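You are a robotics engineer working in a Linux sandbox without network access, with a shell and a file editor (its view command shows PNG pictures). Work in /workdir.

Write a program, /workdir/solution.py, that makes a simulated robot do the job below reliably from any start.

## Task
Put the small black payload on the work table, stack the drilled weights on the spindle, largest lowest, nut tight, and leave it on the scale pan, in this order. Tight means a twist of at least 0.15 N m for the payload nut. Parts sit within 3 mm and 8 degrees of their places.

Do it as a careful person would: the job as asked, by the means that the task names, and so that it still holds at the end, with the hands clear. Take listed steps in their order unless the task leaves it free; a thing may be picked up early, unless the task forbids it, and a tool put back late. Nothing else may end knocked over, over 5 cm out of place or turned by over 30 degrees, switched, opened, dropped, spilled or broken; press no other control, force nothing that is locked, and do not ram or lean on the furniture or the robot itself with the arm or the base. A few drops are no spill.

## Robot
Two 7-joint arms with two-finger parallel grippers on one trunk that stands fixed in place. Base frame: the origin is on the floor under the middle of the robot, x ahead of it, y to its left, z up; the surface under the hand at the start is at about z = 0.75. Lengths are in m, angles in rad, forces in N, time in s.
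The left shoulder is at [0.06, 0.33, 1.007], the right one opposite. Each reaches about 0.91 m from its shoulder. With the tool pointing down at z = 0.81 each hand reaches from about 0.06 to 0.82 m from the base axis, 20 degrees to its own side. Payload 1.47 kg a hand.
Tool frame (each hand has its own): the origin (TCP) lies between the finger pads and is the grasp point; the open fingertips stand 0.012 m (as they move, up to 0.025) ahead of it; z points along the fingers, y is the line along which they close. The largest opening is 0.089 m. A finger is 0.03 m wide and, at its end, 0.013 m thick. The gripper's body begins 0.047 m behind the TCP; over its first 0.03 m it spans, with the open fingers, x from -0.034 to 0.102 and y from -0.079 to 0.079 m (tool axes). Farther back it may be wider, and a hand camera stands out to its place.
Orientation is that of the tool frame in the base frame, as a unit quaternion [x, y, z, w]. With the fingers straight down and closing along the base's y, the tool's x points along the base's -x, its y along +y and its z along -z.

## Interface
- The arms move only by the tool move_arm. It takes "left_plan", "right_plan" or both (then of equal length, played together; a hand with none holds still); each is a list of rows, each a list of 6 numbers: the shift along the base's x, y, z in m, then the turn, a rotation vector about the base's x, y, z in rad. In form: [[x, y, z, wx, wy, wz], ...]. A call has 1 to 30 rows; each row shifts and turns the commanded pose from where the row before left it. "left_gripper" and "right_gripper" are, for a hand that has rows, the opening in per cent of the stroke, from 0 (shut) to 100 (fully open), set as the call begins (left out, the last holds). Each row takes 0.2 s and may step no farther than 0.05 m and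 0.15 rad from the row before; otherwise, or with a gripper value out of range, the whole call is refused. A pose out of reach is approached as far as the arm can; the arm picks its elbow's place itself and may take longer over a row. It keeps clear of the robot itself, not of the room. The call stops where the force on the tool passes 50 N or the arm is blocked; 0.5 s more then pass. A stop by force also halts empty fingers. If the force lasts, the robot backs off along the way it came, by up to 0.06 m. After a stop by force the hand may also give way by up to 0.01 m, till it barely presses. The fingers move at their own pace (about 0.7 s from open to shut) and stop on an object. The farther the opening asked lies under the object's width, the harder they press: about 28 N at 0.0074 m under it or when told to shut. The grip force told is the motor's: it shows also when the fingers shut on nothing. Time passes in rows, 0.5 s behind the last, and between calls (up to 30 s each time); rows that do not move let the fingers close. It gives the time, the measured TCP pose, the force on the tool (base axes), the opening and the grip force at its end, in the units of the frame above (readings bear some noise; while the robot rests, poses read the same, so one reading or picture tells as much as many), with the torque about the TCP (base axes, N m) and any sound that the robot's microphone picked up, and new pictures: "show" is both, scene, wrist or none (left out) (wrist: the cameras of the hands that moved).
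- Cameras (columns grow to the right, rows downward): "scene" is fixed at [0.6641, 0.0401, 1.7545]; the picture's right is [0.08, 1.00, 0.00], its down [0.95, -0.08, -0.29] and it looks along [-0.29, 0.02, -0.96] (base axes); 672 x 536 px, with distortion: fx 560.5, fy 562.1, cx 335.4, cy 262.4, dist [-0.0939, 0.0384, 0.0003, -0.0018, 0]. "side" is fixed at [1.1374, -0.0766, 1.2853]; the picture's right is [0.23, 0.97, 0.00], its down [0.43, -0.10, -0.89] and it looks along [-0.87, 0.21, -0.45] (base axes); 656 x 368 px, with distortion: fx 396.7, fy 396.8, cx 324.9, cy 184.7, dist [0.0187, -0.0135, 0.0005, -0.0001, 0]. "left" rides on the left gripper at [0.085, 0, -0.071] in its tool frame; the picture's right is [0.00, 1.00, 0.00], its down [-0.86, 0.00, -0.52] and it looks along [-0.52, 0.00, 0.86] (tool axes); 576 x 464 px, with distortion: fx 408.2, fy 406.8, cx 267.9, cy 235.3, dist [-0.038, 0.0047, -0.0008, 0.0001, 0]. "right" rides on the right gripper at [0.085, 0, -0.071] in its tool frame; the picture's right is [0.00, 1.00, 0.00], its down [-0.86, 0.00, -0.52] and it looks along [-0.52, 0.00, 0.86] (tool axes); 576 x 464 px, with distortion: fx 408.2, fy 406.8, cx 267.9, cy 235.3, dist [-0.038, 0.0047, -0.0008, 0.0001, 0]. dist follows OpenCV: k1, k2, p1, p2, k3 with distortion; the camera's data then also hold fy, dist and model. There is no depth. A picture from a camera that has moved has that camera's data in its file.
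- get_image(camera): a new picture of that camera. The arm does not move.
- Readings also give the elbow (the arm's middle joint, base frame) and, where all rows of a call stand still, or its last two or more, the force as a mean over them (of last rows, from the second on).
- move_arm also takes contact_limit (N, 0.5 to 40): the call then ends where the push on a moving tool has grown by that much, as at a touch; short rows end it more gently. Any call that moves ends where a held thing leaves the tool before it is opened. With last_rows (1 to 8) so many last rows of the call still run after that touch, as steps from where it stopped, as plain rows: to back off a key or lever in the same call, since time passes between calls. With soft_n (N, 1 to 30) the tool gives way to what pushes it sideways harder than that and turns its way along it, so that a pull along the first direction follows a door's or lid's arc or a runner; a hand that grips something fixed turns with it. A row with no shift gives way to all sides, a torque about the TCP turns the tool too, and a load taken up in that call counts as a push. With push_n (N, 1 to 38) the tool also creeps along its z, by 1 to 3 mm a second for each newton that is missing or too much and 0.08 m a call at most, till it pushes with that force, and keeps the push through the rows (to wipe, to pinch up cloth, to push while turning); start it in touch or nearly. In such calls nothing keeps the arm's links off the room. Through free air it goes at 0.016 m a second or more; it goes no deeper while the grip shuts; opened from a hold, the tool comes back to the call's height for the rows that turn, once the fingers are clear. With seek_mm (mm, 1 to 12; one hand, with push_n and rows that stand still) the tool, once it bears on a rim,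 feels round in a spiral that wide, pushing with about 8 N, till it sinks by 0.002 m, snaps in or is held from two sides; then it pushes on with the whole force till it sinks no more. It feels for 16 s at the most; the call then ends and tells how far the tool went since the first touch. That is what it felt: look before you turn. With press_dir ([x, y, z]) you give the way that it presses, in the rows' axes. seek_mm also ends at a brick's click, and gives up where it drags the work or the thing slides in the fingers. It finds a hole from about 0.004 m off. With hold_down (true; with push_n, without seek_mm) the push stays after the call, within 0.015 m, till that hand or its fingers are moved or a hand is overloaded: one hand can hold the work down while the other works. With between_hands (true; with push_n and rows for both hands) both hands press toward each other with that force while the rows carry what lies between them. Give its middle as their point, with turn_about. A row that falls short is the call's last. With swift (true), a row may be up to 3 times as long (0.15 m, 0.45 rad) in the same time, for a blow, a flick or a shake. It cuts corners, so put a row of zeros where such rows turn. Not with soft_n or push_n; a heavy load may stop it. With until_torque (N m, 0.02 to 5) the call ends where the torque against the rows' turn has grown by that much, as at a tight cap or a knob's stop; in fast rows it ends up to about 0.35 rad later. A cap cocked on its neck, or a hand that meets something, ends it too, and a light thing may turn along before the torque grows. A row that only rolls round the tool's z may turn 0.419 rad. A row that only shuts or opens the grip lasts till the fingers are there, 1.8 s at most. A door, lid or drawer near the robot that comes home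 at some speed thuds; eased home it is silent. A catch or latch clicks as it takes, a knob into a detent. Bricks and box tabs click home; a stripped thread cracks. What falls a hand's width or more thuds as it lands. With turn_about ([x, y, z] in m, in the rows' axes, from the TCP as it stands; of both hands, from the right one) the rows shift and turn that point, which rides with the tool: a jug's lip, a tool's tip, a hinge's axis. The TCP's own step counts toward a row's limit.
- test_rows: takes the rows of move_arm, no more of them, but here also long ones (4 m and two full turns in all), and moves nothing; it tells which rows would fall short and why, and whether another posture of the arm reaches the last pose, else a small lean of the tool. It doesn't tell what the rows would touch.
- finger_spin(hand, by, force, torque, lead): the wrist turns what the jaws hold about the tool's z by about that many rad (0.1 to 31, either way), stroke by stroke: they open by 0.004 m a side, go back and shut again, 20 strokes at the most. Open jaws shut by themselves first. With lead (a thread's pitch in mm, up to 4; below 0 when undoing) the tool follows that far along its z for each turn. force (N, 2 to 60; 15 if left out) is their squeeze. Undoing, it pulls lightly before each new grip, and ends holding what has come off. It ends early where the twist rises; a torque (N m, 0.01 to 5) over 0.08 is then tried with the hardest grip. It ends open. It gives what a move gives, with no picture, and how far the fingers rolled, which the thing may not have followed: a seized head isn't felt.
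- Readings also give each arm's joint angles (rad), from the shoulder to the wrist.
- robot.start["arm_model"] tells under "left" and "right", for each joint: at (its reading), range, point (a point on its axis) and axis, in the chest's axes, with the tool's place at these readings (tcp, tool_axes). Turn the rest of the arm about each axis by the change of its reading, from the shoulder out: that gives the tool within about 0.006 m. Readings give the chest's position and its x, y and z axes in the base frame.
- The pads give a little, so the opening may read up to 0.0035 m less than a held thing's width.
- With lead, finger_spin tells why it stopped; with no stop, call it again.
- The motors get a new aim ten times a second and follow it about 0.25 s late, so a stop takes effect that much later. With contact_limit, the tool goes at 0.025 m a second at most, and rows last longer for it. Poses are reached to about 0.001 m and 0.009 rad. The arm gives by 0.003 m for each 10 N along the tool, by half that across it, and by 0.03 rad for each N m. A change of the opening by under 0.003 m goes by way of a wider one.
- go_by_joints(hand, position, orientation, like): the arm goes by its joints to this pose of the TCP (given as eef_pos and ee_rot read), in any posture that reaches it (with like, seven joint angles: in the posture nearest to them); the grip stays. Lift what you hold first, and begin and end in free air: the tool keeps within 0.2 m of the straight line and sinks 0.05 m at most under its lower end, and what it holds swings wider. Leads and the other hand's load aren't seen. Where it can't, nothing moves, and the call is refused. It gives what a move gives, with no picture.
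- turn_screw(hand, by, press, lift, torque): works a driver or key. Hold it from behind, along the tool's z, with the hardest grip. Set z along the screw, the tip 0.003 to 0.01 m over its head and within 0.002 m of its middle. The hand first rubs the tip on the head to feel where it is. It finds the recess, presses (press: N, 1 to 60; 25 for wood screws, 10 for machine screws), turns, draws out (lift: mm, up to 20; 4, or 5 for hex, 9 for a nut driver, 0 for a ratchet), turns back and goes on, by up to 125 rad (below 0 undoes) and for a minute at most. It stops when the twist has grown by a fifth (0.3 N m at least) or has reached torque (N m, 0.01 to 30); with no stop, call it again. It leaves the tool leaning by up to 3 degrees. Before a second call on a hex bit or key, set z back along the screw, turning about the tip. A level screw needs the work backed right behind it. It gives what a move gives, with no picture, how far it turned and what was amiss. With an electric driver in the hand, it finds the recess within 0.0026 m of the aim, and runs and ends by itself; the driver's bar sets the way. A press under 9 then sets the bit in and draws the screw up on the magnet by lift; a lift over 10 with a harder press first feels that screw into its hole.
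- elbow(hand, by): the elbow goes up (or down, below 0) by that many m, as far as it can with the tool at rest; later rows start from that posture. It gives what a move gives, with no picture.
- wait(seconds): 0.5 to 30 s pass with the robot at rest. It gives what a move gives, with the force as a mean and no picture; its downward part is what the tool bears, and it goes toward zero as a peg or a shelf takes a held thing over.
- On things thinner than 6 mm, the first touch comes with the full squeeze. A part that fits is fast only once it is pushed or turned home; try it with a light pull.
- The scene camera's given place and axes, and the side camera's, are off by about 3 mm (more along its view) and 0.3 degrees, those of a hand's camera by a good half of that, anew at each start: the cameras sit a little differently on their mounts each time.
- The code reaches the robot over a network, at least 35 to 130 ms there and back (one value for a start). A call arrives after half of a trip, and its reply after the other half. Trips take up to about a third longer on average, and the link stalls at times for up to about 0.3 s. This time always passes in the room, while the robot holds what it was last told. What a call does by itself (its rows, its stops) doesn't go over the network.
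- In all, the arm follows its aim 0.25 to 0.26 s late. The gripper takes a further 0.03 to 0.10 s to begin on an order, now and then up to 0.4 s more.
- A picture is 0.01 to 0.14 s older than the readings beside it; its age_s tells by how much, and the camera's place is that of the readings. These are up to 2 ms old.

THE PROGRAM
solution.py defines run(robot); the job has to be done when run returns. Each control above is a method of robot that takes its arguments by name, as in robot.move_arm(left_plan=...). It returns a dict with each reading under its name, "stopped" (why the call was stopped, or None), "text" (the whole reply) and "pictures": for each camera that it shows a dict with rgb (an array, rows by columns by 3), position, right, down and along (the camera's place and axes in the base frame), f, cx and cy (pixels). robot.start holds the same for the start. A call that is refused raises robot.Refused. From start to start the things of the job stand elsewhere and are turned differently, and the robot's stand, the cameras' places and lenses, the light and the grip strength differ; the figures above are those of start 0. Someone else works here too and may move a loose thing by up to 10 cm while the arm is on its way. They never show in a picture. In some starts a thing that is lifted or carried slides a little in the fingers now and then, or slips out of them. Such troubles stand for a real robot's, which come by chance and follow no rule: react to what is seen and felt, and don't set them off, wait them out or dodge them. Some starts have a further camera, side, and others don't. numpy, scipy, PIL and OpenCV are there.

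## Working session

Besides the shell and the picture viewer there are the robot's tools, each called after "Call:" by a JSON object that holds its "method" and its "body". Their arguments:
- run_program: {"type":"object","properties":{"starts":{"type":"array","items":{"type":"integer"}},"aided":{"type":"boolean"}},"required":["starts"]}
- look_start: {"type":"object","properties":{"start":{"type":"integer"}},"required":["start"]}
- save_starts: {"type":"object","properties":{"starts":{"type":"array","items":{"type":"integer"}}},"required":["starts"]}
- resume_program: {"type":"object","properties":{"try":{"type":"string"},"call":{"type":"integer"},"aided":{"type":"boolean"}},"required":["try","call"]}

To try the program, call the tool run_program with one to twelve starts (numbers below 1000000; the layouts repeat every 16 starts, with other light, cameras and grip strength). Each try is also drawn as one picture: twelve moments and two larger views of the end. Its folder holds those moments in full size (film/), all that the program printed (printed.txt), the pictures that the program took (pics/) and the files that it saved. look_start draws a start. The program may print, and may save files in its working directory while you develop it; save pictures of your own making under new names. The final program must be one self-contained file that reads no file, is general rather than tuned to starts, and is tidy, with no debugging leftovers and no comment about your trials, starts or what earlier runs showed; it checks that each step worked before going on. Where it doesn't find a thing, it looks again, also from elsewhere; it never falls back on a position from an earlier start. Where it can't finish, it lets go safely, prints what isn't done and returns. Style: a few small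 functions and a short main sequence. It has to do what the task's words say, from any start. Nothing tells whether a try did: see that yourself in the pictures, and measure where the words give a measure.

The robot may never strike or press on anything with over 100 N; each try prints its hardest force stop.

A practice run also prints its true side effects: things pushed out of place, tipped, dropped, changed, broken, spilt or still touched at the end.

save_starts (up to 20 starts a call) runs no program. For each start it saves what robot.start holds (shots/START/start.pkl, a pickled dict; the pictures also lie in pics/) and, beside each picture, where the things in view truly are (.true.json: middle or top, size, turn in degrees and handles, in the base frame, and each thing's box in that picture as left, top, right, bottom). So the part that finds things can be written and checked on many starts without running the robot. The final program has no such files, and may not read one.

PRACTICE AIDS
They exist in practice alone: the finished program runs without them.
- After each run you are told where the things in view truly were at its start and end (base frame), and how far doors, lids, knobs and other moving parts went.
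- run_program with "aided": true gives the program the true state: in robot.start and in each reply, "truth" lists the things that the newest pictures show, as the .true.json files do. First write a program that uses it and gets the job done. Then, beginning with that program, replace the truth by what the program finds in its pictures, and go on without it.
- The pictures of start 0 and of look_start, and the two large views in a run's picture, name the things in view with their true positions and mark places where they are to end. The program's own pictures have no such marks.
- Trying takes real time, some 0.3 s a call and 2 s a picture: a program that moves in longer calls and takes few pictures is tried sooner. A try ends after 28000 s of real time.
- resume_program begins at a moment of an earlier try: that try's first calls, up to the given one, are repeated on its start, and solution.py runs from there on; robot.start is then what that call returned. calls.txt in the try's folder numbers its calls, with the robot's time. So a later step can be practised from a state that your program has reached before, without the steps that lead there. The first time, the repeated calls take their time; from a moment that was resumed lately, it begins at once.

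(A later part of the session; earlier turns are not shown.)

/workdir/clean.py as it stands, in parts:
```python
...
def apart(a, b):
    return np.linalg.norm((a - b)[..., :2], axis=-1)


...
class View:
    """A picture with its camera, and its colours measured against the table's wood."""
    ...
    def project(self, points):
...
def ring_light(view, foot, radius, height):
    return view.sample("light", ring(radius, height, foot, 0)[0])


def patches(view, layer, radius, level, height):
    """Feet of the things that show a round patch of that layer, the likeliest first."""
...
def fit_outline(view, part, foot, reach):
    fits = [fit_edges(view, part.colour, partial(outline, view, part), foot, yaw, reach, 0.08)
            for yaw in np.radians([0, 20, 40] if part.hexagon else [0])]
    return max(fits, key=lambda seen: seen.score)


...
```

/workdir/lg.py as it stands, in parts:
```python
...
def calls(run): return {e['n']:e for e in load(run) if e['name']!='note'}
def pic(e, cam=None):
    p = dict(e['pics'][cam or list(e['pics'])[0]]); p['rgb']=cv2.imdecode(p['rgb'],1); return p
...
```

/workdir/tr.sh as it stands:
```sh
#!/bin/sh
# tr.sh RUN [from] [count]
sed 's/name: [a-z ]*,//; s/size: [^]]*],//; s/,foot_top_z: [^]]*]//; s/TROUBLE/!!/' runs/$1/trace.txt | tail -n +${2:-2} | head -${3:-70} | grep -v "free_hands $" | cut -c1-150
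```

View /workdir/runs/032_start33/film.png

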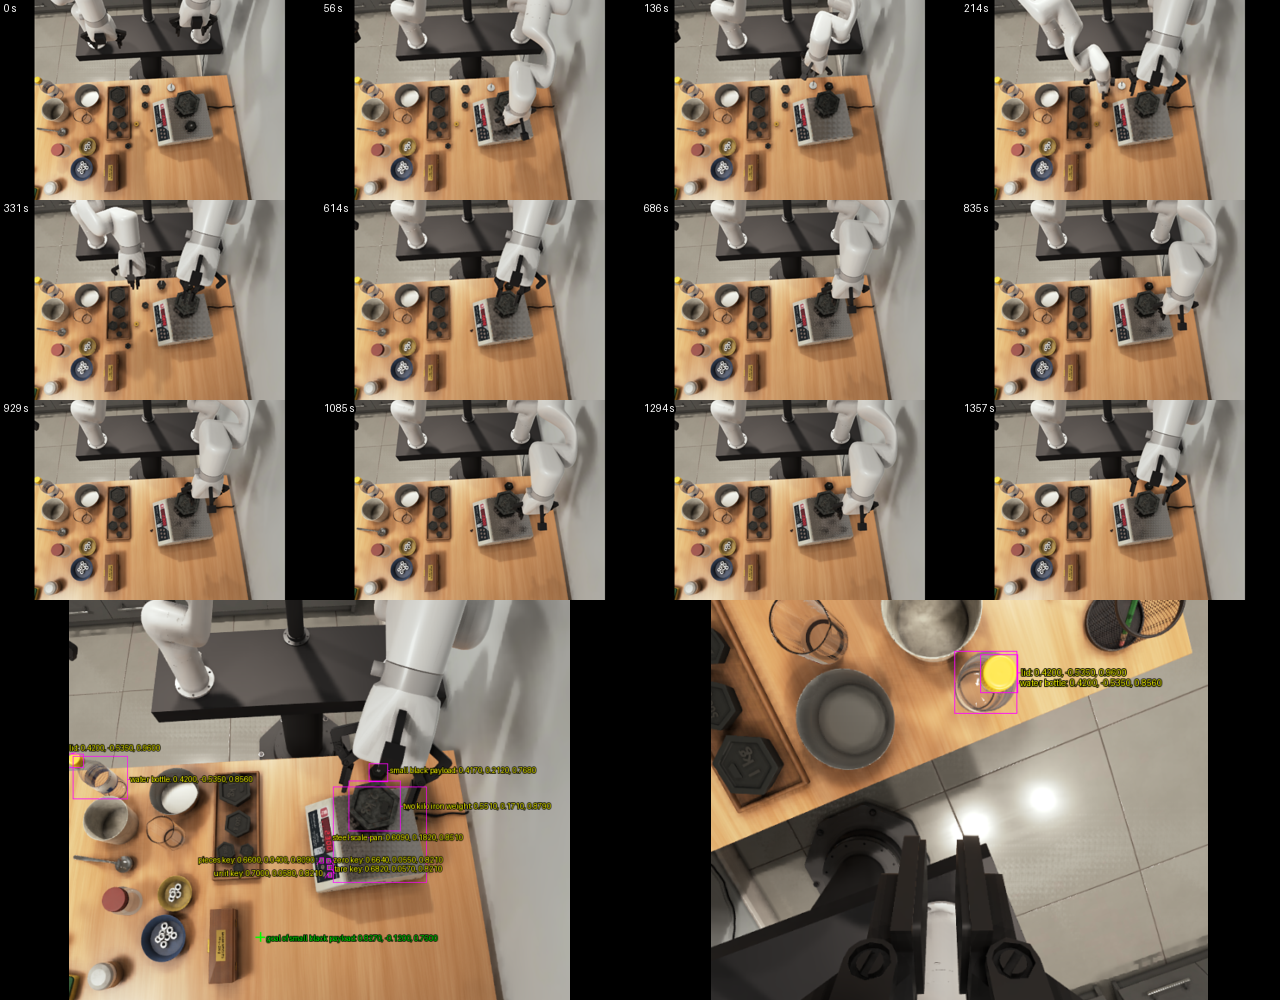

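```bash
cd /workdir && python3 lg.py 032_start33 236 284 l | awk 'NR<=8 || NR>=32' | sed 's/0\.0,0\.0,0\.0,0\.0,0\.0,//' | cut -c1-200
```

```text
236 t516.5 move [('l',21,[0.0,0.0,-0.1021,0.0,0.0,0.0])] {'contact_limit': 5} |l [0.4004,0.0582,0.837] y296.4 F[-0.7,-0.1,0.5] T[-0.01,0.01,-0.04] w0.0417 g0.1
237 t517.7 move [('l',1,[0.0])] {'left_gripper': 0.0} |l [0.4011,0.058,0.837] y296.4 F[-0.8,-0.3,0.2] T[0.01,-0.03,-0.01] w0.0255 g27.7
238 t521.3 move [('l',14,[-5.4105])] {'push_n': 10} |l [0.4036,0.0574,0.8358] y346.6 F[-0.4,-0.4,6.6] T[-0.08,0.01,0.0] w0.0253 g27.4
239 t522.7 move [('l',1,[0.0])] {'left_gripper': 47.01912260967379} |l [0.4037,0.0575,0.8358] y346.6 F[0.2,0.7,-0.5] T[0.01,0.0,0.0] w0.0409 g0.1
240 t523.5 move [('l',1,[0.0])]  |l [0.4037,0.0575,0.8358] y346.6 F[0.3,-0.7,-1.0] T[0.03,0.0,0.0] w0.0409 g0.2
241 t526.8 move [('l',14,[5.4105])]  |l [0.4004,0.0583,0.8304] y296.8 F[0.2,1.1,0.1] T[-0.01,-0.01,-0.02] w0.0409 g0.0
242 t527.7 go_b  {'hand': 'left'} |l [0.4013,0.0579,0.8381] y296.5 F[-0.1,-0.3,-0.3] T[0.01,0.01,-0.02] w0.0409 g0.0
243 t528.8 move [('l',1,[0.0])] {'left_gripper': 0.0} |l [0.4016,0.058,0.8387] y296.7 F[1.4,0.1,1.2] T[-0.01,-0.04,0.0] w0.0256 g27.5
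267 t573.6 move [('l',1,[0.0])] {'left_gripper': 0.0} |l [0.4015,0.0585,0.8374] y296.7 F[1.6,0.4,0.4] T[0.0,-0.05,-0.01] w0.0256 g28.0
268 t577.2 move [('l',14,[-5.4105])] {'push_n': 10} |l [0.403,0.0575,0.8359] y346.6 F[-1.2,2.6,8.9] T[0.02,0.05,0.02] w0.0256 g27.5
269 t578.6 move [('l',1,[0.0])] {'left_gripper': 47.01912260967379} |l [0.4029,0.0576,0.8358] y346.4 F[1.1,-0.9,-0.4] T[-0.01,-0.01,-0.02] w0.0411 g0.1
270 t579.4 move [('l',1,[0.0])]  |l [0.403,0.0576,0.8359] y346.4 F[0.3,-0.4,0.3] T[0.02,0.02,-0.01] w0.0411 g0.1
271 t582.7 move [('l',14,[5.4105])]  |l [0.4012,0.0574,0.8318] y296.6 F[0.0,0.4,0.2] T[-0.01,-0.02,-0.02] w0.0411 g0.1
272 t583.5 go_b  {'hand': 'left'} |l [0.4019,0.0585,0.8377] y296.5 F[-0.4,0.2,-0.6] T[-0.02,-0.03,0.0] w0.0411 g0.0
273 t584.5 move [('l',1,[0.0])] {'left_gripper': 0.0} |l [0.4028,0.0577,0.8385] y296.5 F[2.3,0.6,1.5] T[0.01,-0.05,0.01] w0.026 g28.3
274 t588.1 move [('l',14,[-5.4105])] {'push_n': 10} |l [0.4007,0.0552,0.8368] y346.2 F[-3.6,-1.7,11.0] T[-0.07,0.05,0.0] w0.026 g28.0
275 t589.5 move [('l',1,[0.0])] {'left_gripper': 47.01912260967379} |l [0.4004,0.0552,0.8368] y346.1 F[-0.1,0.3,0.1] T[0.03,0.03,-0.01] w0.0412 g0.2
276 t590.3 move [('l',1,[0.0])]  |l [0.4005,0.0552,0.8369] y346.1 F[-0.6,0.5,0.3] T[0.0,0.02,-0.01] w0.0412 g0.0
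277 t593.6 move [('l',14,[5.4105])]  |l [0.4017,0.058,0.8319] y296.5 F[-0.4,0.2,0.5] T[0.02,-0.02,0.01] w0.0412 g0.0
278 t594.6 go_b  {'hand': 'left'} |l [0.4016,0.0577,0.8382] y296.4 F[0.7,-0.4,0.3] T[0.04,-0.01,-0.01] w0.0412 g0.1
279 t595.6 move [('l',1,[0.0])] {'left_gripper': 0.0} |l [0.4015,0.0576,0.8382] y296.2 F[0.6,-0.3,0.4] T[-0.02,-0.05,0.0] w0.0261 g27.7
280 t599.2 move [('l',14,[-5.4105])] {'push_n': 10} |l [0.4047,0.0558,0.8373] y346.6 F[0.3,0.3,9.7] T[-0.09,-0.05,0.06] w0.0261 g28.5
281 t600.6 move [('l',1,[0.0])] {'left_gripper': 47.01912260967379} |l [0.4048,0.0558,0.8374] y346.6 F[0.6,-0.2,-0.3] T[0.01,-0.01,-0.04] w0.0414 g0.1
282 t601.4 move [('l',1,[-0.0035,0.0024,0.0006,0.0,0.0,0.0])]  |l [0.3977,0.0606,0.8318] y346.6 F[-0.6,0.1,-0.7] T[0.0,0.01,-0.01] w0.0414 g0.2
283 t605.1 move [('l',14,[5.4105])]  |l [0.398,0.0612,0.831] y296.5 F[0.3,-0.2,0.1] T[0.03,0.02,0.01] w0.0414 g0.1
284 t606.0 go_b  {'hand': 'left'} |l [0.402,0.0581,0.8378] y296.5 F[0.4,0.0,-0.3] T[0.0,0.04,0.01] w0.0414 g0.0
```

```bash
cd /workdir && ./tr.sh 032_start43 1 40 | grep -v "skim\|route" | cut -c1-210 | head -24; head -1 runs/032_start43/trace.txt; cat t_dbg2.py; cat off.py
```

```text
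12 t22 look_around ({spi: ([0.259,0.174],0.91),lar: ([0.349,0.009],0.89),med: ([0.248,0.005],0.85),sma: ([0.621,0.132],0.79),nut: ([0.605,-0.05],0.94)
15 t38 approach (pay,l,([0.492,0.224,0.883]),yaw,188,tilt,0,room,34.2,([2.3,0.9],0.0,0),lean,0,(1.14))
18 t47 take_hold (pay,[-0.4,0.5,26.5],([2.3,0.9],0.0,0))
25 t65 put_on_table [0.639 0.23  0.94 ]
25 t65 clear_pan 
29 t74 approach (spi,r,([0.258,0.174,0.82 ]),yaw,40,tilt,0,room,22.6,([-1.3,0.2],0.0,0),lean,0,(0.93))
32 t85 take_hold (spi,[0.3,-0.7,70.4],([-1.3,0.2],0.0,0))
41 t104 put_on_table [ 0.432 -0.01   0.939]
52 t120 calibrate (right,[-0.7,0.2,-0.2,-0.9,-0.8,0.6],([0.3,-0.6],))
65 t138 calibrate (left,[0.3,1.1,0.5,-0.0,2.8,-0.6],([0.0,-0.4],))
69 t145 approach (lar,l,([0.348,0.013,0.778]),yaw,86,tilt,8,room,1.3,([-0.1,-0.0],0.0,0),lean,0,(0.85))
71 t154 slip_on !! the hand touched something on its way to the large weight
79 t164 approach (lar,l,([0.319,0.003,0.776]),yaw,85,tilt,0,room,11.4,([0.0,-0.7],0.0,0),lean,0,(0.9))
83 t177 take_hold (lar,[-0.8,0.2,24.7],([0.2,0.5],0.0,0))
89 t183 sight_rod (([0.1,-0.5],),hex,[0.0,0.0],slid,[-0.0,-0.0,0.0],([-0.4,0.5],0.4,0))
92 t191 enters (True,[-0.3,0.5,-60.5],61.0)
94 t194 slip_on 
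97 t198 approach (med,l,([0.247,0.005,0.777]),yaw,103,tilt,0,room,21.5,([-0.9,-0.4],0.0,0),lean,0,(0.92))
101 t209 take_hold (med,[-0.7,0.2,28.2],([-0.4,0.6],0.0,0))
107 t219 sight_rod (([-0.2,0.2],),hex,[0.3,-0.3],slid,[-0.0,-0.0,-0.0],([-0.1,0.4],-0.2,0))
110 t226 enters (True,[0.6,0.3,-39.4],40.0)
112 t228 slip_on 
210 t392 approach !! the small weight is not where it was seen
210 t392 slip_on !! the small weight is not where it was seen
12 t22 look_around ({spi: ([0.259,0.174],0.91),lar: ([0.349,0.009],0.89),med: ([0.248,0.005],0.85),sma: ([0.621,0.132],0.79),nut: ([0.605,-0.05],0.94),pay: ([0.49,0.219],1.32)},edge,(0.5))
import sys; from lg import *
import clean as S
run=sys.argv[1]; part=getattr(S,sys.argv[2])
C=calls(run); ims=[]
for n in range(int(sys.argv[3]),int(sys.argv[4])):
    e=C.get(n)
    if not e or not e["pics"] or (len(sys.argv)>5 and "scene" in e["pics"]): continue
    p=pic(e); v=S.View(p); cam=list(e['pics'])[0]
    out=[(f.__name__[5:8],lv,s.foot[:2].round(3).tolist(),round(s.score,2),round(s.misfit*1000,1),round(s.lean,1)) for lv in (S.TABLE,S.PAN) for f in (S.find_upright,S.find_fallen) for s in f(v,part,lv)]
    print(n,cam,e['r'].get(cam+'_eef_pos'),str(out).replace('np.float64','').replace(' ',''))
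    ims.append(cv2.resize(p['rgb'][...,::-1],(432,348)))
ims=ims[:6]+[ims[0]*0]*(6-len(ims[:6]))
cv2.imwrite('viz/dbg.png',np.vstack([np.hstack(ims[:3]),np.hstack(ims[3:6])]))
import pickle, glob, importlib, time; from lg import *
import clean as S
class Fake:
    Refused=RuntimeError
    def __init__(s,k): s.start=pickle.load(open(f'shots/{k%16}/start.pkl','rb'))
PARTS={p.name:p for p in (S.PAYLOAD,S.SPINDLE,*S.SEATS)}
def bench(run):
    k=int(run.split('start')[1]); b=S.Bench(Fake(k))
    T=[e for e in load(run) if e.get('kind')=='table'][0]
    b.table=S.Table.__new__(S.Table); vars(b.table).update(T['table'])
    b.places={PARTS[n]:S.Sighting(*v) for n,v in T['places'].items()}; b.pan_spot=b.places[S.PAYLOAD].foot
    b.left.wall=max(b.left.wall,b.table.left_edge)+0.005
    return b
```

```bash
cd /workdir && python3 t_dbg2.py 032_start43 SMALL 112 130 | cut -c1-220; python3 lg.py 032_start43 66 72 l | cut -c1-200;  python3 lg.py 032_start43 113 116 b | cut -c1-260
```

```text
115 left [0.6205, 0.1324, 0.9404] [('fal',0.857,[0.665,0.191],(0.65),(0.6),3.1)]
118 right [0.2997, 0.0199, 1.0398] [('upr',0.75,[0.399,-0.093],(0.47),(-1.1),0.0),('fal',0.75,[0.187,-0.09],(0.6),(0.3),(1.4)),('fal',0.75,[0.368,0.065],(0.62),(-0.1),(1.4)),('upr',0.857,[0.43,0.024],(0.46),(-0.5),0.0),(
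120 right [0.4999, -0.0599, 1.0404] [('upr',0.75,[0.621,0.132],(0.8),(0.4),0.0),('fal',0.75,[0.622,0.134],(0.74),(0.3),3.1)]
123 left [0.6803, 0.05, 1.0406] []
125 left [0.6002, 0.2, 1.0802] [('upr',0.857,[0.534,0.104],(0.48),(-0.4),0.0)]
126 scene None [('upr',0.75,[0.883,0.269],(0.49),(-0.9),0.0),('fal',0.75,[0.879,0.256],(0.73),(-0.0),(1.4)),('upr',0.857,[0.589,0.125],(0.58),(-0.0),0.0),('fal',0.857,[0.682,0.142],(0.73),(0.9),(1.4)),('fal',0.857,[0.823
129 left [0.6202, 0.1335, 0.9401] [('fal',0.857,[0.665,0.192],(0.63),(0.5),3.1)]
66 t139.9 move [('l',2,[0.0,0.0,0.06,0.0,0.0,0.0])]  |l [0.3935,-0.0202,0.94] y194.6 F[0.7,0.4,-0.1] T[-0.03,0.02,-0.02] w0.0889 g0.0
67 t142.9 go_b  {'hand': 'left'} |l [0.3485,0.012,0.9401] y87.0 F[-1.2,-0.7,-0.1] T[0.02,0.01,0.0] w0.0889 g0.0
68 t144.0 move [('l',1,[0.0,0.0,0.0,0.0,0.0,0.0])] {'left_gripper': 61.867266591676035} |l [0.3486,0.012,0.9402] y87.0 F[-0.2,1.0,0.4] T[0.02,-0.01,-0.02] w0.0546 g0.1
69 t144.8 move [('l',1,[0.0,0.0,0.0,0.0,0.0,0.0])] {'show': 'wrist'} |l [0.3486,0.012,0.9402] y87.0 F[-0.1,0.8,0.5] T[-0.04,0.02,0.0] w0.0546 g0.1
70 t147.5 move [('l',1,[-0.0009,0.0013,0.0,-0.0,-0.0,-0.0185])]  |l [0.3483,0.0135,0.9396] y86.1 F[-0.1,1.0,0.1] T[-0.05,-0.01,0.01] w0.0546 g0.2
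71 t154.4 move [('l',30,[0.0,0.0,-0.1619,0.0,0.0,0.0])] {'contact_limit': 5} |l [0.3488,0.0129,0.7949] y85.9 F[0.1,0.8,1.3] T[0.01,0.0,-0.04] w0.0546 g0.0 STOP
72 t155.4 move [('l',1,[0.0,0.0,0.0,0.0,0.0,0.0])] {'left_gripper': 71.54105736782903} |l [0.3483,0.0131,0.7946] y85.9 F[0.8,-0.2,1.1] T[0.0,-0.03,0.04] w0.064 g0.2
113 t230.4 go_b  {'hand': 'left'} |l [0.6214,0.1319,0.9402] y180.9 F[-0.3,0.5,0.0] T[0.03,0.0,0.0] w0.0431 g0.1 |r [0.3498,-0.4497,1.1998] y157.6 F[-1.0,0.3,0.2] T[0.03,0.0,0.03] w0.0888 g0.0
114 t231.4 move [('l',1,[0.0,0.0,0.0,0.0,0.0,0.0])] {'left_gripper': 40.71991001124859} |l [0.6205,0.1324,0.9404] y180.9 F[0.3,-0.1,-0.1] T[0.02,0.01,0.02] w0.0365 g0.1 |r [0.3497,-0.4498,1.1998] y157.6 F[0.4,0.0,0.7] T[-0.02,0.02,-0.02] w0.0888 g0.0
115 t232.1 move [('l',1,[0.0,0.0,0.0,0.0,0.0,0.0])] {'show': 'wrist'} |l [0.6205,0.1324,0.9404] y180.9 F[0.9,-0.4,-0.5] T[-0.02,-0.02,0.02] w0.0365 g0.1 |r [0.3497,-0.4498,1.1998] y157.6 F[0.3,0.4,-0.1] T[0.02,-0.01,-0.02] w0.0888 g0.2
116 t234.9 go_b  {'hand': 'left'} |l [0.6402,0.1204,1.2475] y160.4 F[-0.1,0.6,-0.9] T[-0.05,0.0,0.02] w0.036 g0.1 |r [0.3497,-0.4498,1.1998] y157.6 F[0.2,-0.4,0.0] T[0.03,0.03,-0.03] w0.0888 g0.2
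```

View /workdir/viz/dbg.png

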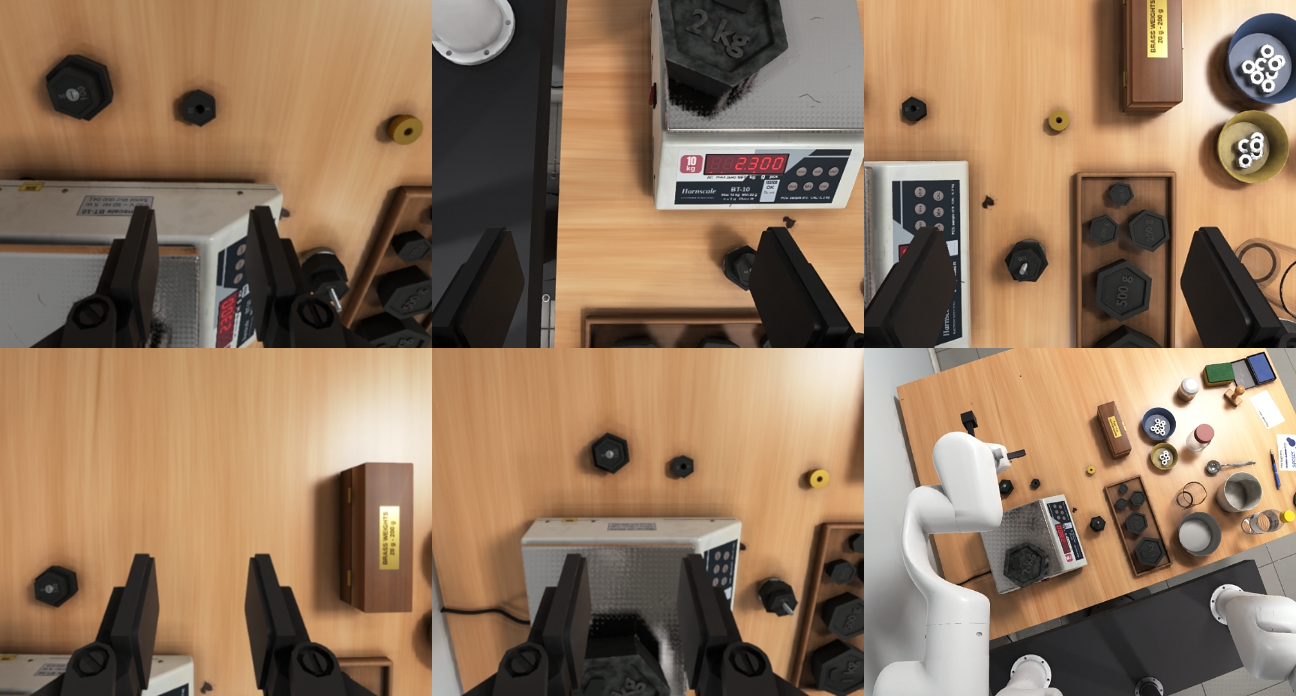

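```bash
cd /workdir && cat > /tmp/d.py <<'E'
from lg import *
import clean as S
C=calls('032_start43'); ims=[]
for n in (115,125,129,120):
    v=S.View(pic(C[n])); part=S.SMALL
    for foot in S.patches(v, part.colour, part.radius, S.TABLE, 0.7*part.height+0.3*part.low):
        if S.apart(foot,np.array([.62,.133,0]))>0.02: continue
        seen=S.fit_outline(v,part,foot,0.006)
        print(n,foot,seen.foot,round(seen.score,2),round(seen.misfit*1000,2),[round(float(np.median(S.ring_light(v,seen.foot,r,part.height-0.001))),3) for r in (0.0015,0.0025,0.005,0.0065,0.009)])
        u,w=v.project(seen.foot+part.height*S.UP); u,w=int(u),int(w)
        c=pic(C[n])['rgb'][w-40:w+40,u-40:u+40,::-1]; ims.append(cv2.resize(np.clip(c*2.0,0,255).astype(np.uint8),(320,320),interpolation=cv2.INTER_CUBIC))
cv2.imwrite('viz/dbg.png',np.hstack(ims))
E
PYTHONPATH=. python3 /tmp/d.py
```

```text
Traceback (most recent call last):
  File "/tmp/d.py", line 1, in <module>
    from lg import *
  File "/workdir/lg.py", line 1, in <module>
    import pickle, numpy as np, cv2, sys
ModuleNotFoundError: No module named 'cv2'
```

View /workdir/viz/dbg.png

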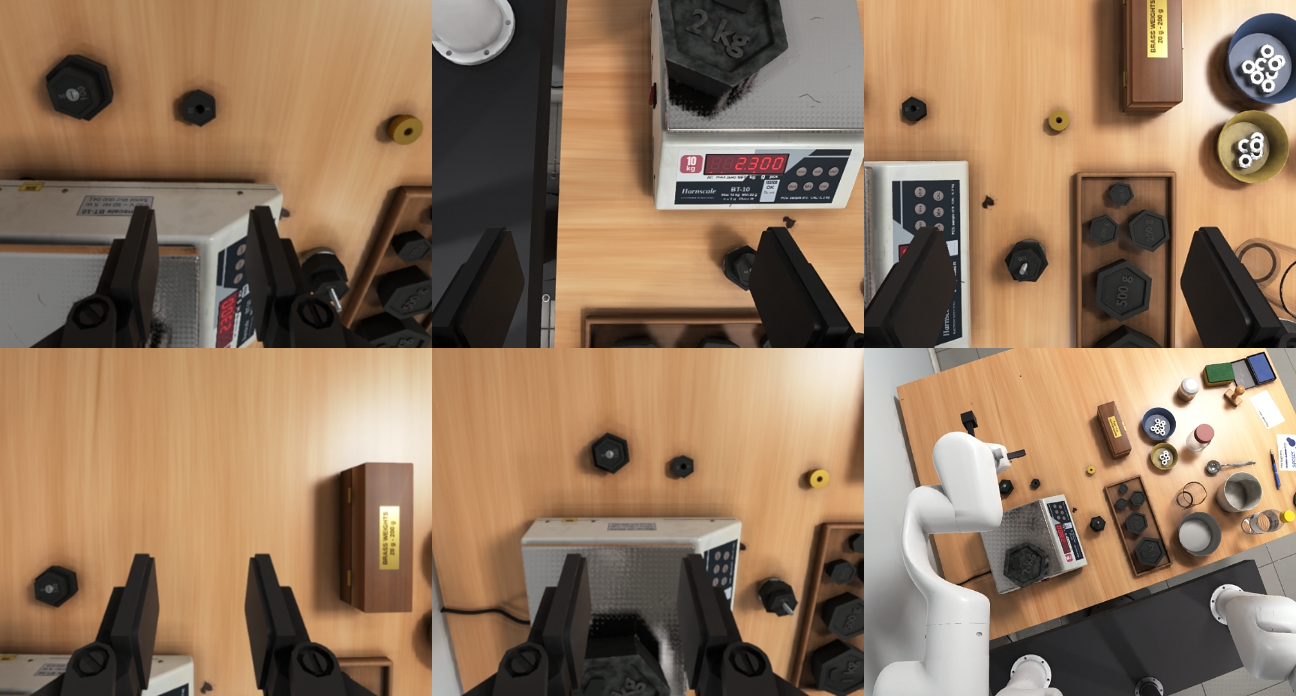

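```bash
cd /workdir && cat > py <<'E'
#!/bin/sh
PYTHONPATH=/workdir:$PYTHONPATH exec python3 "$@"
E
chmod +x py; ./py /tmp/d.py
```

```text
115 [0.622 0.136 0.75 ] [0.6215 0.1345 0.75  ] 0.49 1.35 [0.12, 0.157, 0.259, 0.26, 0.26]
125 [0.62  0.136 0.75 ] [0.6215 0.1359 0.75  ] 0.58 1.54 [0.17, 0.216, 0.291, 0.293, 0.294]
129 [0.622 0.136 0.75 ] [0.6216 0.1347 0.75  ] 0.53 1.39 [0.119, 0.16, 0.26, 0.262, 0.261]
120 [0.618 0.132 0.75 ] [0.621  0.1319 0.75  ] 0.8 0.36 [0.085, 0.093, 0.246, 0.249, 0.246]
```

View /workdir/viz/dbg.png

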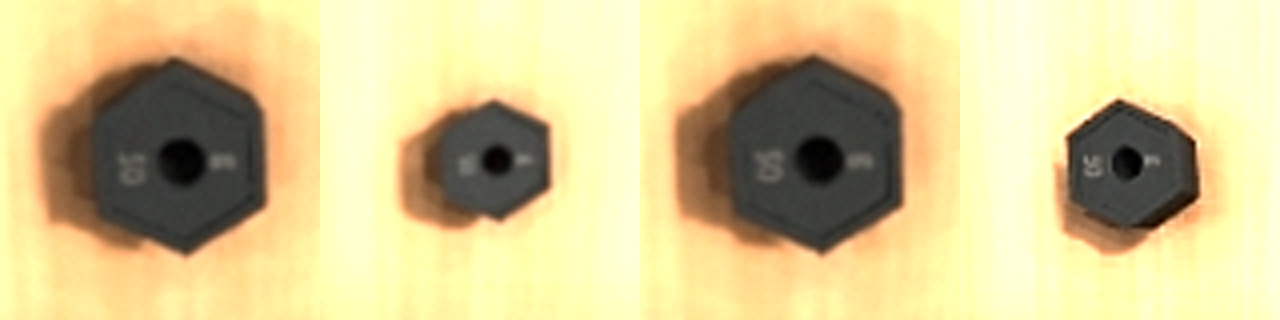

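```bash
cd /workdir && cat > t_iron.py <<'E'
from lg import *
import clean as S, glob, os, pickle, sys
from multiprocessing import Pool
NAMES={S.LARGE:'large drilled weight',S.MEDIUM:'medium drilled weight',S.SMALL:'small drilled weight'}
AS=(1,0.6,0.4,0.25)
def grey(p):
    rgb = cv2.GaussianBlur(p["rgb"].astype(np.float32), (0, 0), 0.7) + 6
    light = rgb.mean(2)
    red, yellow = np.log(rgb[..., 0] / rgb[..., 1]), np.log(rgb[..., 1] / rgb[..., 2])
    woody = (red > 0.12) & (red < 0.55) & (yellow > 0.2) & (yellow < 0.75) & (light > 70)
    r0,y0=[np.median(c[woody]) if woody.any() else u for c,u in ((red,.3),(yellow,.4))]
    return np.clip(1-(red+yellow)/(r0+y0),0,1)
def one(run):
    out=[]; seenpos=set()
    for n,e in calls(run).items():
        if not e['pics'] or not e.get('truth'): continue
        cam=list(e['pics'])[0]; key=(cam,tuple(np.round(e['r'].get(cam+'_eef_pos',[0]),2)))
        if key in seenpos or cam=='scene': continue
        seenpos.add(key)
        p=pic(e); v=S.View(p); g=grey(p); dark=1-np.minimum(v.layers['light']/0.8,1)
        for part,name in NAMES.items():
            t=e['truth'].get(name)
            if not t or abs(t['foot_top_z'][0]-.75)>.002 or t['tilt']>3: continue
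            c=np.r_[t['centre'][:2],.75]
            if S.apart(c,v.eye)>v.eye[2]-.75 or v.eye[2]<0.93: continue
            u,w=v.project(c)
            if not(40<u<536 and 40<w<260): continue
            row=[]
            for a in AS:
                v.layers['iron']=np.float32(dark*(a+(1-a)*g))
                s=S.fit_outline(v,part,c+[0.001,0.002,0],0.006)
                row.append((s.score,s.misfit*1000,S.apart(s.foot,c)*1000))
            out.append((run,n,part.name,row))
    return out
if __name__=='__main__':
    runs=[os.path.basename(d) for d in sorted(glob.glob('runs/029_*')+glob.glob('runs/03[12]_*'))]
    R=sum(Pool(2).map(one,runs),[]); pickle.dump(R,open('/tmp/iron.pkl','wb'))
    X=np.array([r[3] for r in R]); print(X.shape)
    for i,a in enumerate(AS):
        s,m,d=X[:,i].T; print(a,'ok',((s>.6)&(abs(m)<1.2)).mean().round(3),'weak',((s>.45)&(abs(m)<1.2)).mean().round(3),'score',np.percentile(s,[2,10,50]).round(2),'misfit',np.percentile(m,[1,10,50,90,99]).round(2),'err',np.percentile(d,[50,90,99]).round(2))
    for r in R:
        if any(s<.6 or abs(m)>1.0 for s,m,d in r[3]): print(r[0],r[1],r[2][:3],np.round(r[3],2).tolist())
E
time ./py t_iron.py | head -50
```

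```text
(308, 4, 3)
1 ok 0.938 weak 0.971 score [0.54 0.65 0.82] misfit [-0.5  -0.23 -0.    0.22  1.65] err [1.98 3.23 4.93]
0.6 ok 0.974 weak 0.99 score [0.62 0.74 0.9 ] misfit [-0.98 -0.63 -0.31 -0.03  0.16] err [1.93 3.2  4.64]
0.4 ok 0.906 weak 0.922 score [0.6  0.72 0.87] misfit [-1.61 -1.11 -0.66 -0.29 -0.04] err [1.95 3.11 4.45]
0.25 ok 0.815 weak 0.828 score [0.61 0.73 0.86] misfit [-1.84 -1.39 -0.84 -0.43 -0.19] err [1.96 3.09 4.45]
029_start16 6 med [[0.68, 0.23, 1.44], [0.96, -0.16, 1.21], [0.83, -0.6, 1.41], [0.73, -1.03, 1.81]]
029_start16 11 med [[0.6, 0.51, 0.97], [0.89, -0.33, 0.45], [0.91, -0.65, 0.43], [0.9, -0.86, 0.44]]
029_start16 15 sma [[0.87, -0.12, 0.24], [0.82, -0.35, 0.3], [0.84, -0.98, 1.03], [0.85, -1.22, 1.07]]
029_start16 51 lar [[0.6, -0.24, 1.8], [0.48, -0.29, 1.61], [0.51, -0.44, 1.17], [0.57, -0.48, 1.11]]
029_start16 55 sma [[0.73, 0.04, 1.23], [0.78, -0.12, 1.17], [0.75, -0.35, 1.18], [0.81, -1.18, 1.61]]
029_start17 6 sma [[0.8, 0.01, 3.03], [0.76, -0.27, 2.9], [0.76, -1.08, 2.08], [0.81, -1.41, 1.93]]
029_start17 11 med [[0.85, -0.16, 2.25], [0.83, -0.44, 2.43], [0.86, -0.69, 2.54], [0.77, -1.36, 2.85]]
029_start17 47 med [[0.64, 0.25, 1.88], [0.57, 0.08, 2.03], [0.63, -0.26, 2.29], [0.7, -0.54, 2.07]]
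029_start20 4 med [[0.86, -0.08, 2.57], [0.98, -0.45, 2.58], [0.96, -0.79, 2.71], [0.95, -1.03, 2.8]]
029_start20 11 lar [[0.79, -0.34, 3.9], [0.87, -0.69, 3.85], [0.79, -1.44, 3.2], [0.77, -1.67, 3.39]]
029_start20 35 sma [[0.82, -0.1, 1.22], [0.85, -0.44, 1.31], [0.79, -0.84, 1.34], [0.75, -1.42, 1.36]]
029_start20 45 med [[0.97, -0.02, 3.35], [0.95, -0.49, 3.37], [0.88, -1.1, 3.11], [0.87, -1.26, 3.1]]
029_start20 45 sma [[0.9, -0.1, 0.68], [0.85, -0.45, 0.86], [0.79, -0.73, 0.89], [0.82, -1.42, 1.03]]
029_start20 48 med [[0.91, 0.05, 3.41], [0.97, -0.43, 3.36], [0.9, -0.89, 3.18], [0.88, -1.03, 3.14]]
029_start20 48 sma [[0.91, -0.14, 0.94], [0.85, -0.46, 1.07], [0.82, -0.77, 1.05], [0.78, -1.28, 1.36]]
029_start20 61 med [[0.88, -0.12, 2.23], [0.97, -0.41, 2.3], [0.91, -1.01, 2.05], [0.89, -1.18, 2.1]]
029_start20 63 med [[0.96, -0.18, 2.63], [0.95, -0.47, 2.71], [0.92, -0.97, 2.45], [0.92, -1.1, 2.53]]
029_start21 4 med [[0.7, -0.02, 4.07], [0.75, -0.42, 3.91], [0.75, -1.14, 3.61], [0.8, -1.79, 3.32]]
029_start21 6 med [[0.68, 0.15, 3.82], [0.92, -0.33, 3.62], [0.82, -1.03, 4.28], [0.8, -1.21, 4.3]]
029_start21 11 med [[0.69, 0.03, 2.23], [0.8, -0.33, 2.25], [0.83, -1.03, 2.7], [0.8, -1.32, 2.62]]
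029_start21 63 med [[0.68, 0.05, 1.96], [0.67, -0.33, 2.08], [0.66, -0.9, 2.21], [0.69, -1.32, 1.99]]
029_start21 74 med [[0.59, -0.13, 2.61], [0.62, -0.26, 2.59], [0.63, -0.37, 2.63], [0.66, -0.51, 2.61]]
029_start21 113 med [[0.59, 0.13, 2.18], [0.65, -0.24, 2.38], [0.71, -0.51, 2.52], [0.77, -0.72, 2.54]]
029_start21 132 med [[0.59, 0.1, 2.18], [0.67, -0.01, 2.1], [0.8, -0.19, 2.01], [0.81, -0.35, 1.94]]
029_start21 157 med [[0.47, 0.8, 1.83], [0.8, 0.16, 1.3], [0.89, -0.04, 1.3], [0.84, -0.16, 1.35]]
029_start22 6 med [[0.92, 0.21, 2.46], [0.94, -0.24, 2.55], [0.9, -0.81, 2.13], [0.9, -1.11, 2.02]]
029_start22 11 med [[0.79, -0.34, 1.78], [0.77, -0.79, 1.87], [0.77, -0.98, 2.0], [0.82, -1.09, 2.05]]
029_start22 45 lar [[0.97, -0.25, 3.12], [0.96, -0.46, 3.21], [0.9, -0.92, 3.16], [0.9, -1.08, 3.19]]
029_start23 4 med [[0.96, 0.12, 2.1], [0.98, -0.49, 2.12], [0.97, -0.87, 2.21], [0.97, -1.06, 2.25]]
029_start23 6 sma [[0.89, 0.2, 1.13], [0.94, -0.23, 1.16], [0.75, -1.27, 1.05], [0.75, -1.55, 1.12]]
029_start23 11 sma [[0.48, 1.67, 2.62], [0.88, -0.25, 1.47], [0.92, -0.48, 1.48], [0.89, -0.68, 1.52]]
029_start24 6 sma [[0.89, -0.06, 0.45], [0.99, -0.59, 0.41], [0.98, -0.94, 0.46], [0.98, -1.15, 0.52]]
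029_start24 11 sma [[0.92, -0.12, 1.92], [0.9, -0.38, 1.93], [0.81, -1.07, 1.46], [0.84, -1.46, 1.25]]
029_start24 76 sma [[0.87, -0.01, 0.85], [0.85, -0.27, 0.97], [0.84, -0.96, 0.5], [0.86, -1.15, 0.51]]
029_start29 6 lar [[0.9, -0.08, 1.68], [0.98, -0.71, 1.82], [0.93, -1.11, 1.71], [0.91, -1.31, 1.63]]
029_start29 11 lar [[0.83, -0.29, 2.26], [0.83, -0.75, 1.92], [0.81, -1.18, 1.6], [0.81, -1.42, 1.61]]
029_start29 11 sma [[0.88, -0.59, 4.19], [0.88, -0.84, 3.89], [0.92, -1.36, 3.03], [0.92, -1.48, 2.86]]
029_start29 28 lar [[0.94, -0.2, 0.22], [0.9, -0.49, 0.13], [0.84, -0.83, 0.09], [0.83, -1.14, 0.31]]
029_start29 41 med [[0.62, -0.37, 2.03], [0.57, -0.44, 1.99], [0.46, -0.64, 1.61], [0.46, -0.73, 1.53]]
029_start29 85 med [[0.55, -0.32, 1.91], [0.5, -0.38, 1.8], [0.38, -0.37, 1.52], [0.45, -0.53, 0.79]]
031_start19 4 lar [[0.86, 0.01, 3.74], [0.89, -0.7, 3.88], [0.85, -1.32, 4.22], [0.83, -1.5, 4.18]]
031_start19 6 med [[0.91, 0.08, 2.66], [0.95, -0.56, 2.75], [0.9, -0.97, 2.7], [0.88, -1.15, 2.65]]
031_start19 6 sma [[0.9, -0.02, 2.44], [0.94, -0.55, 2.56], [0.9, -1.28, 3.05], [0.88, -1.52, 2.96]]
031_start19 11 med [[0.9, -0.01, 1.08], [0.8, -0.58, 0.79], [0.85, -1.31, 0.19], [0.85, -1.54, 0.31]]
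031_start19 28 med [[0.97, 0.04, 2.5], [0.91, -0.29, 2.47], [0.89, -0.95, 2.06], [0.89, -1.16, 2.12]]Exception ignored on flushing sys.stdout:
BrokenPipeError: [Errno 32] Broken pipe

real	1m6.354s
user	1m58.377s
sys	0m1.641s
```

```bash
cd /workdir && sed -i 's/^AS=.*/AS=(1,0.8,0.7,0.6)/; s/if any(s<.6 or abs(m)>1.0 for s,m,d in r\[3\])/if any(s<.55 or abs(m)>1.1 for s,m,d in r[3][1:])/' t_iron.py && ./py t_iron.py | head -20
```

```text
(308, 4, 3)
1 ok 0.938 weak 0.971 score [0.54 0.65 0.82] misfit [-0.5  -0.23 -0.    0.22  1.65] err [1.98 3.23 4.93]
0.8 ok 0.971 weak 0.994 score [0.6  0.68 0.85] misfit [-0.62 -0.35 -0.12  0.11  0.31] err [1.97 3.2  4.78]
0.7 ok 0.981 weak 0.997 score [0.61 0.71 0.87] misfit [-0.75 -0.43 -0.2   0.04  0.2 ] err [1.96 3.19 4.71]
0.6 ok 0.974 weak 0.99 score [0.62 0.74 0.9 ] misfit [-0.98 -0.63 -0.31 -0.03  0.16] err [1.93 3.2  4.64]
029_start16 51 lar [[0.6, -0.24, 1.8], [0.54, -0.25, 1.75], [0.5, -0.26, 1.7], [0.48, -0.29, 1.61]]
029_start29 85 med [[0.55, -0.32, 1.91], [0.55, -0.35, 1.93], [0.56, -0.37, 1.93], [0.5, -0.38, 1.8]]
031_start28 96 sma [[0.44, -0.16, 2.42], [0.45, -0.17, 2.37], [0.44, -0.08, 2.2], [0.42, -0.05, 2.03]]
032_start35 4 lar [[0.88, 0.07, 1.82], [0.93, -0.5, 1.99], [0.89, -0.97, 1.67], [0.88, -1.31, 1.34]]
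032_start35 41 lar [[0.95, 0.05, 2.57], [0.88, -0.14, 2.43], [0.65, -0.82, 3.05], [0.78, -1.29, 3.3]]
032_start42 9 sma [[0.65, 1.61, 2.27], [0.62, 1.45, 2.17], [0.8, -0.26, 0.96], [0.93, -0.45, 0.84]]
032_start43 11 sma [[0.61, 1.5, 3.38], [0.53, 1.19, 3.32], [0.7, -0.23, 2.02], [0.88, -0.37, 2.04]]
```

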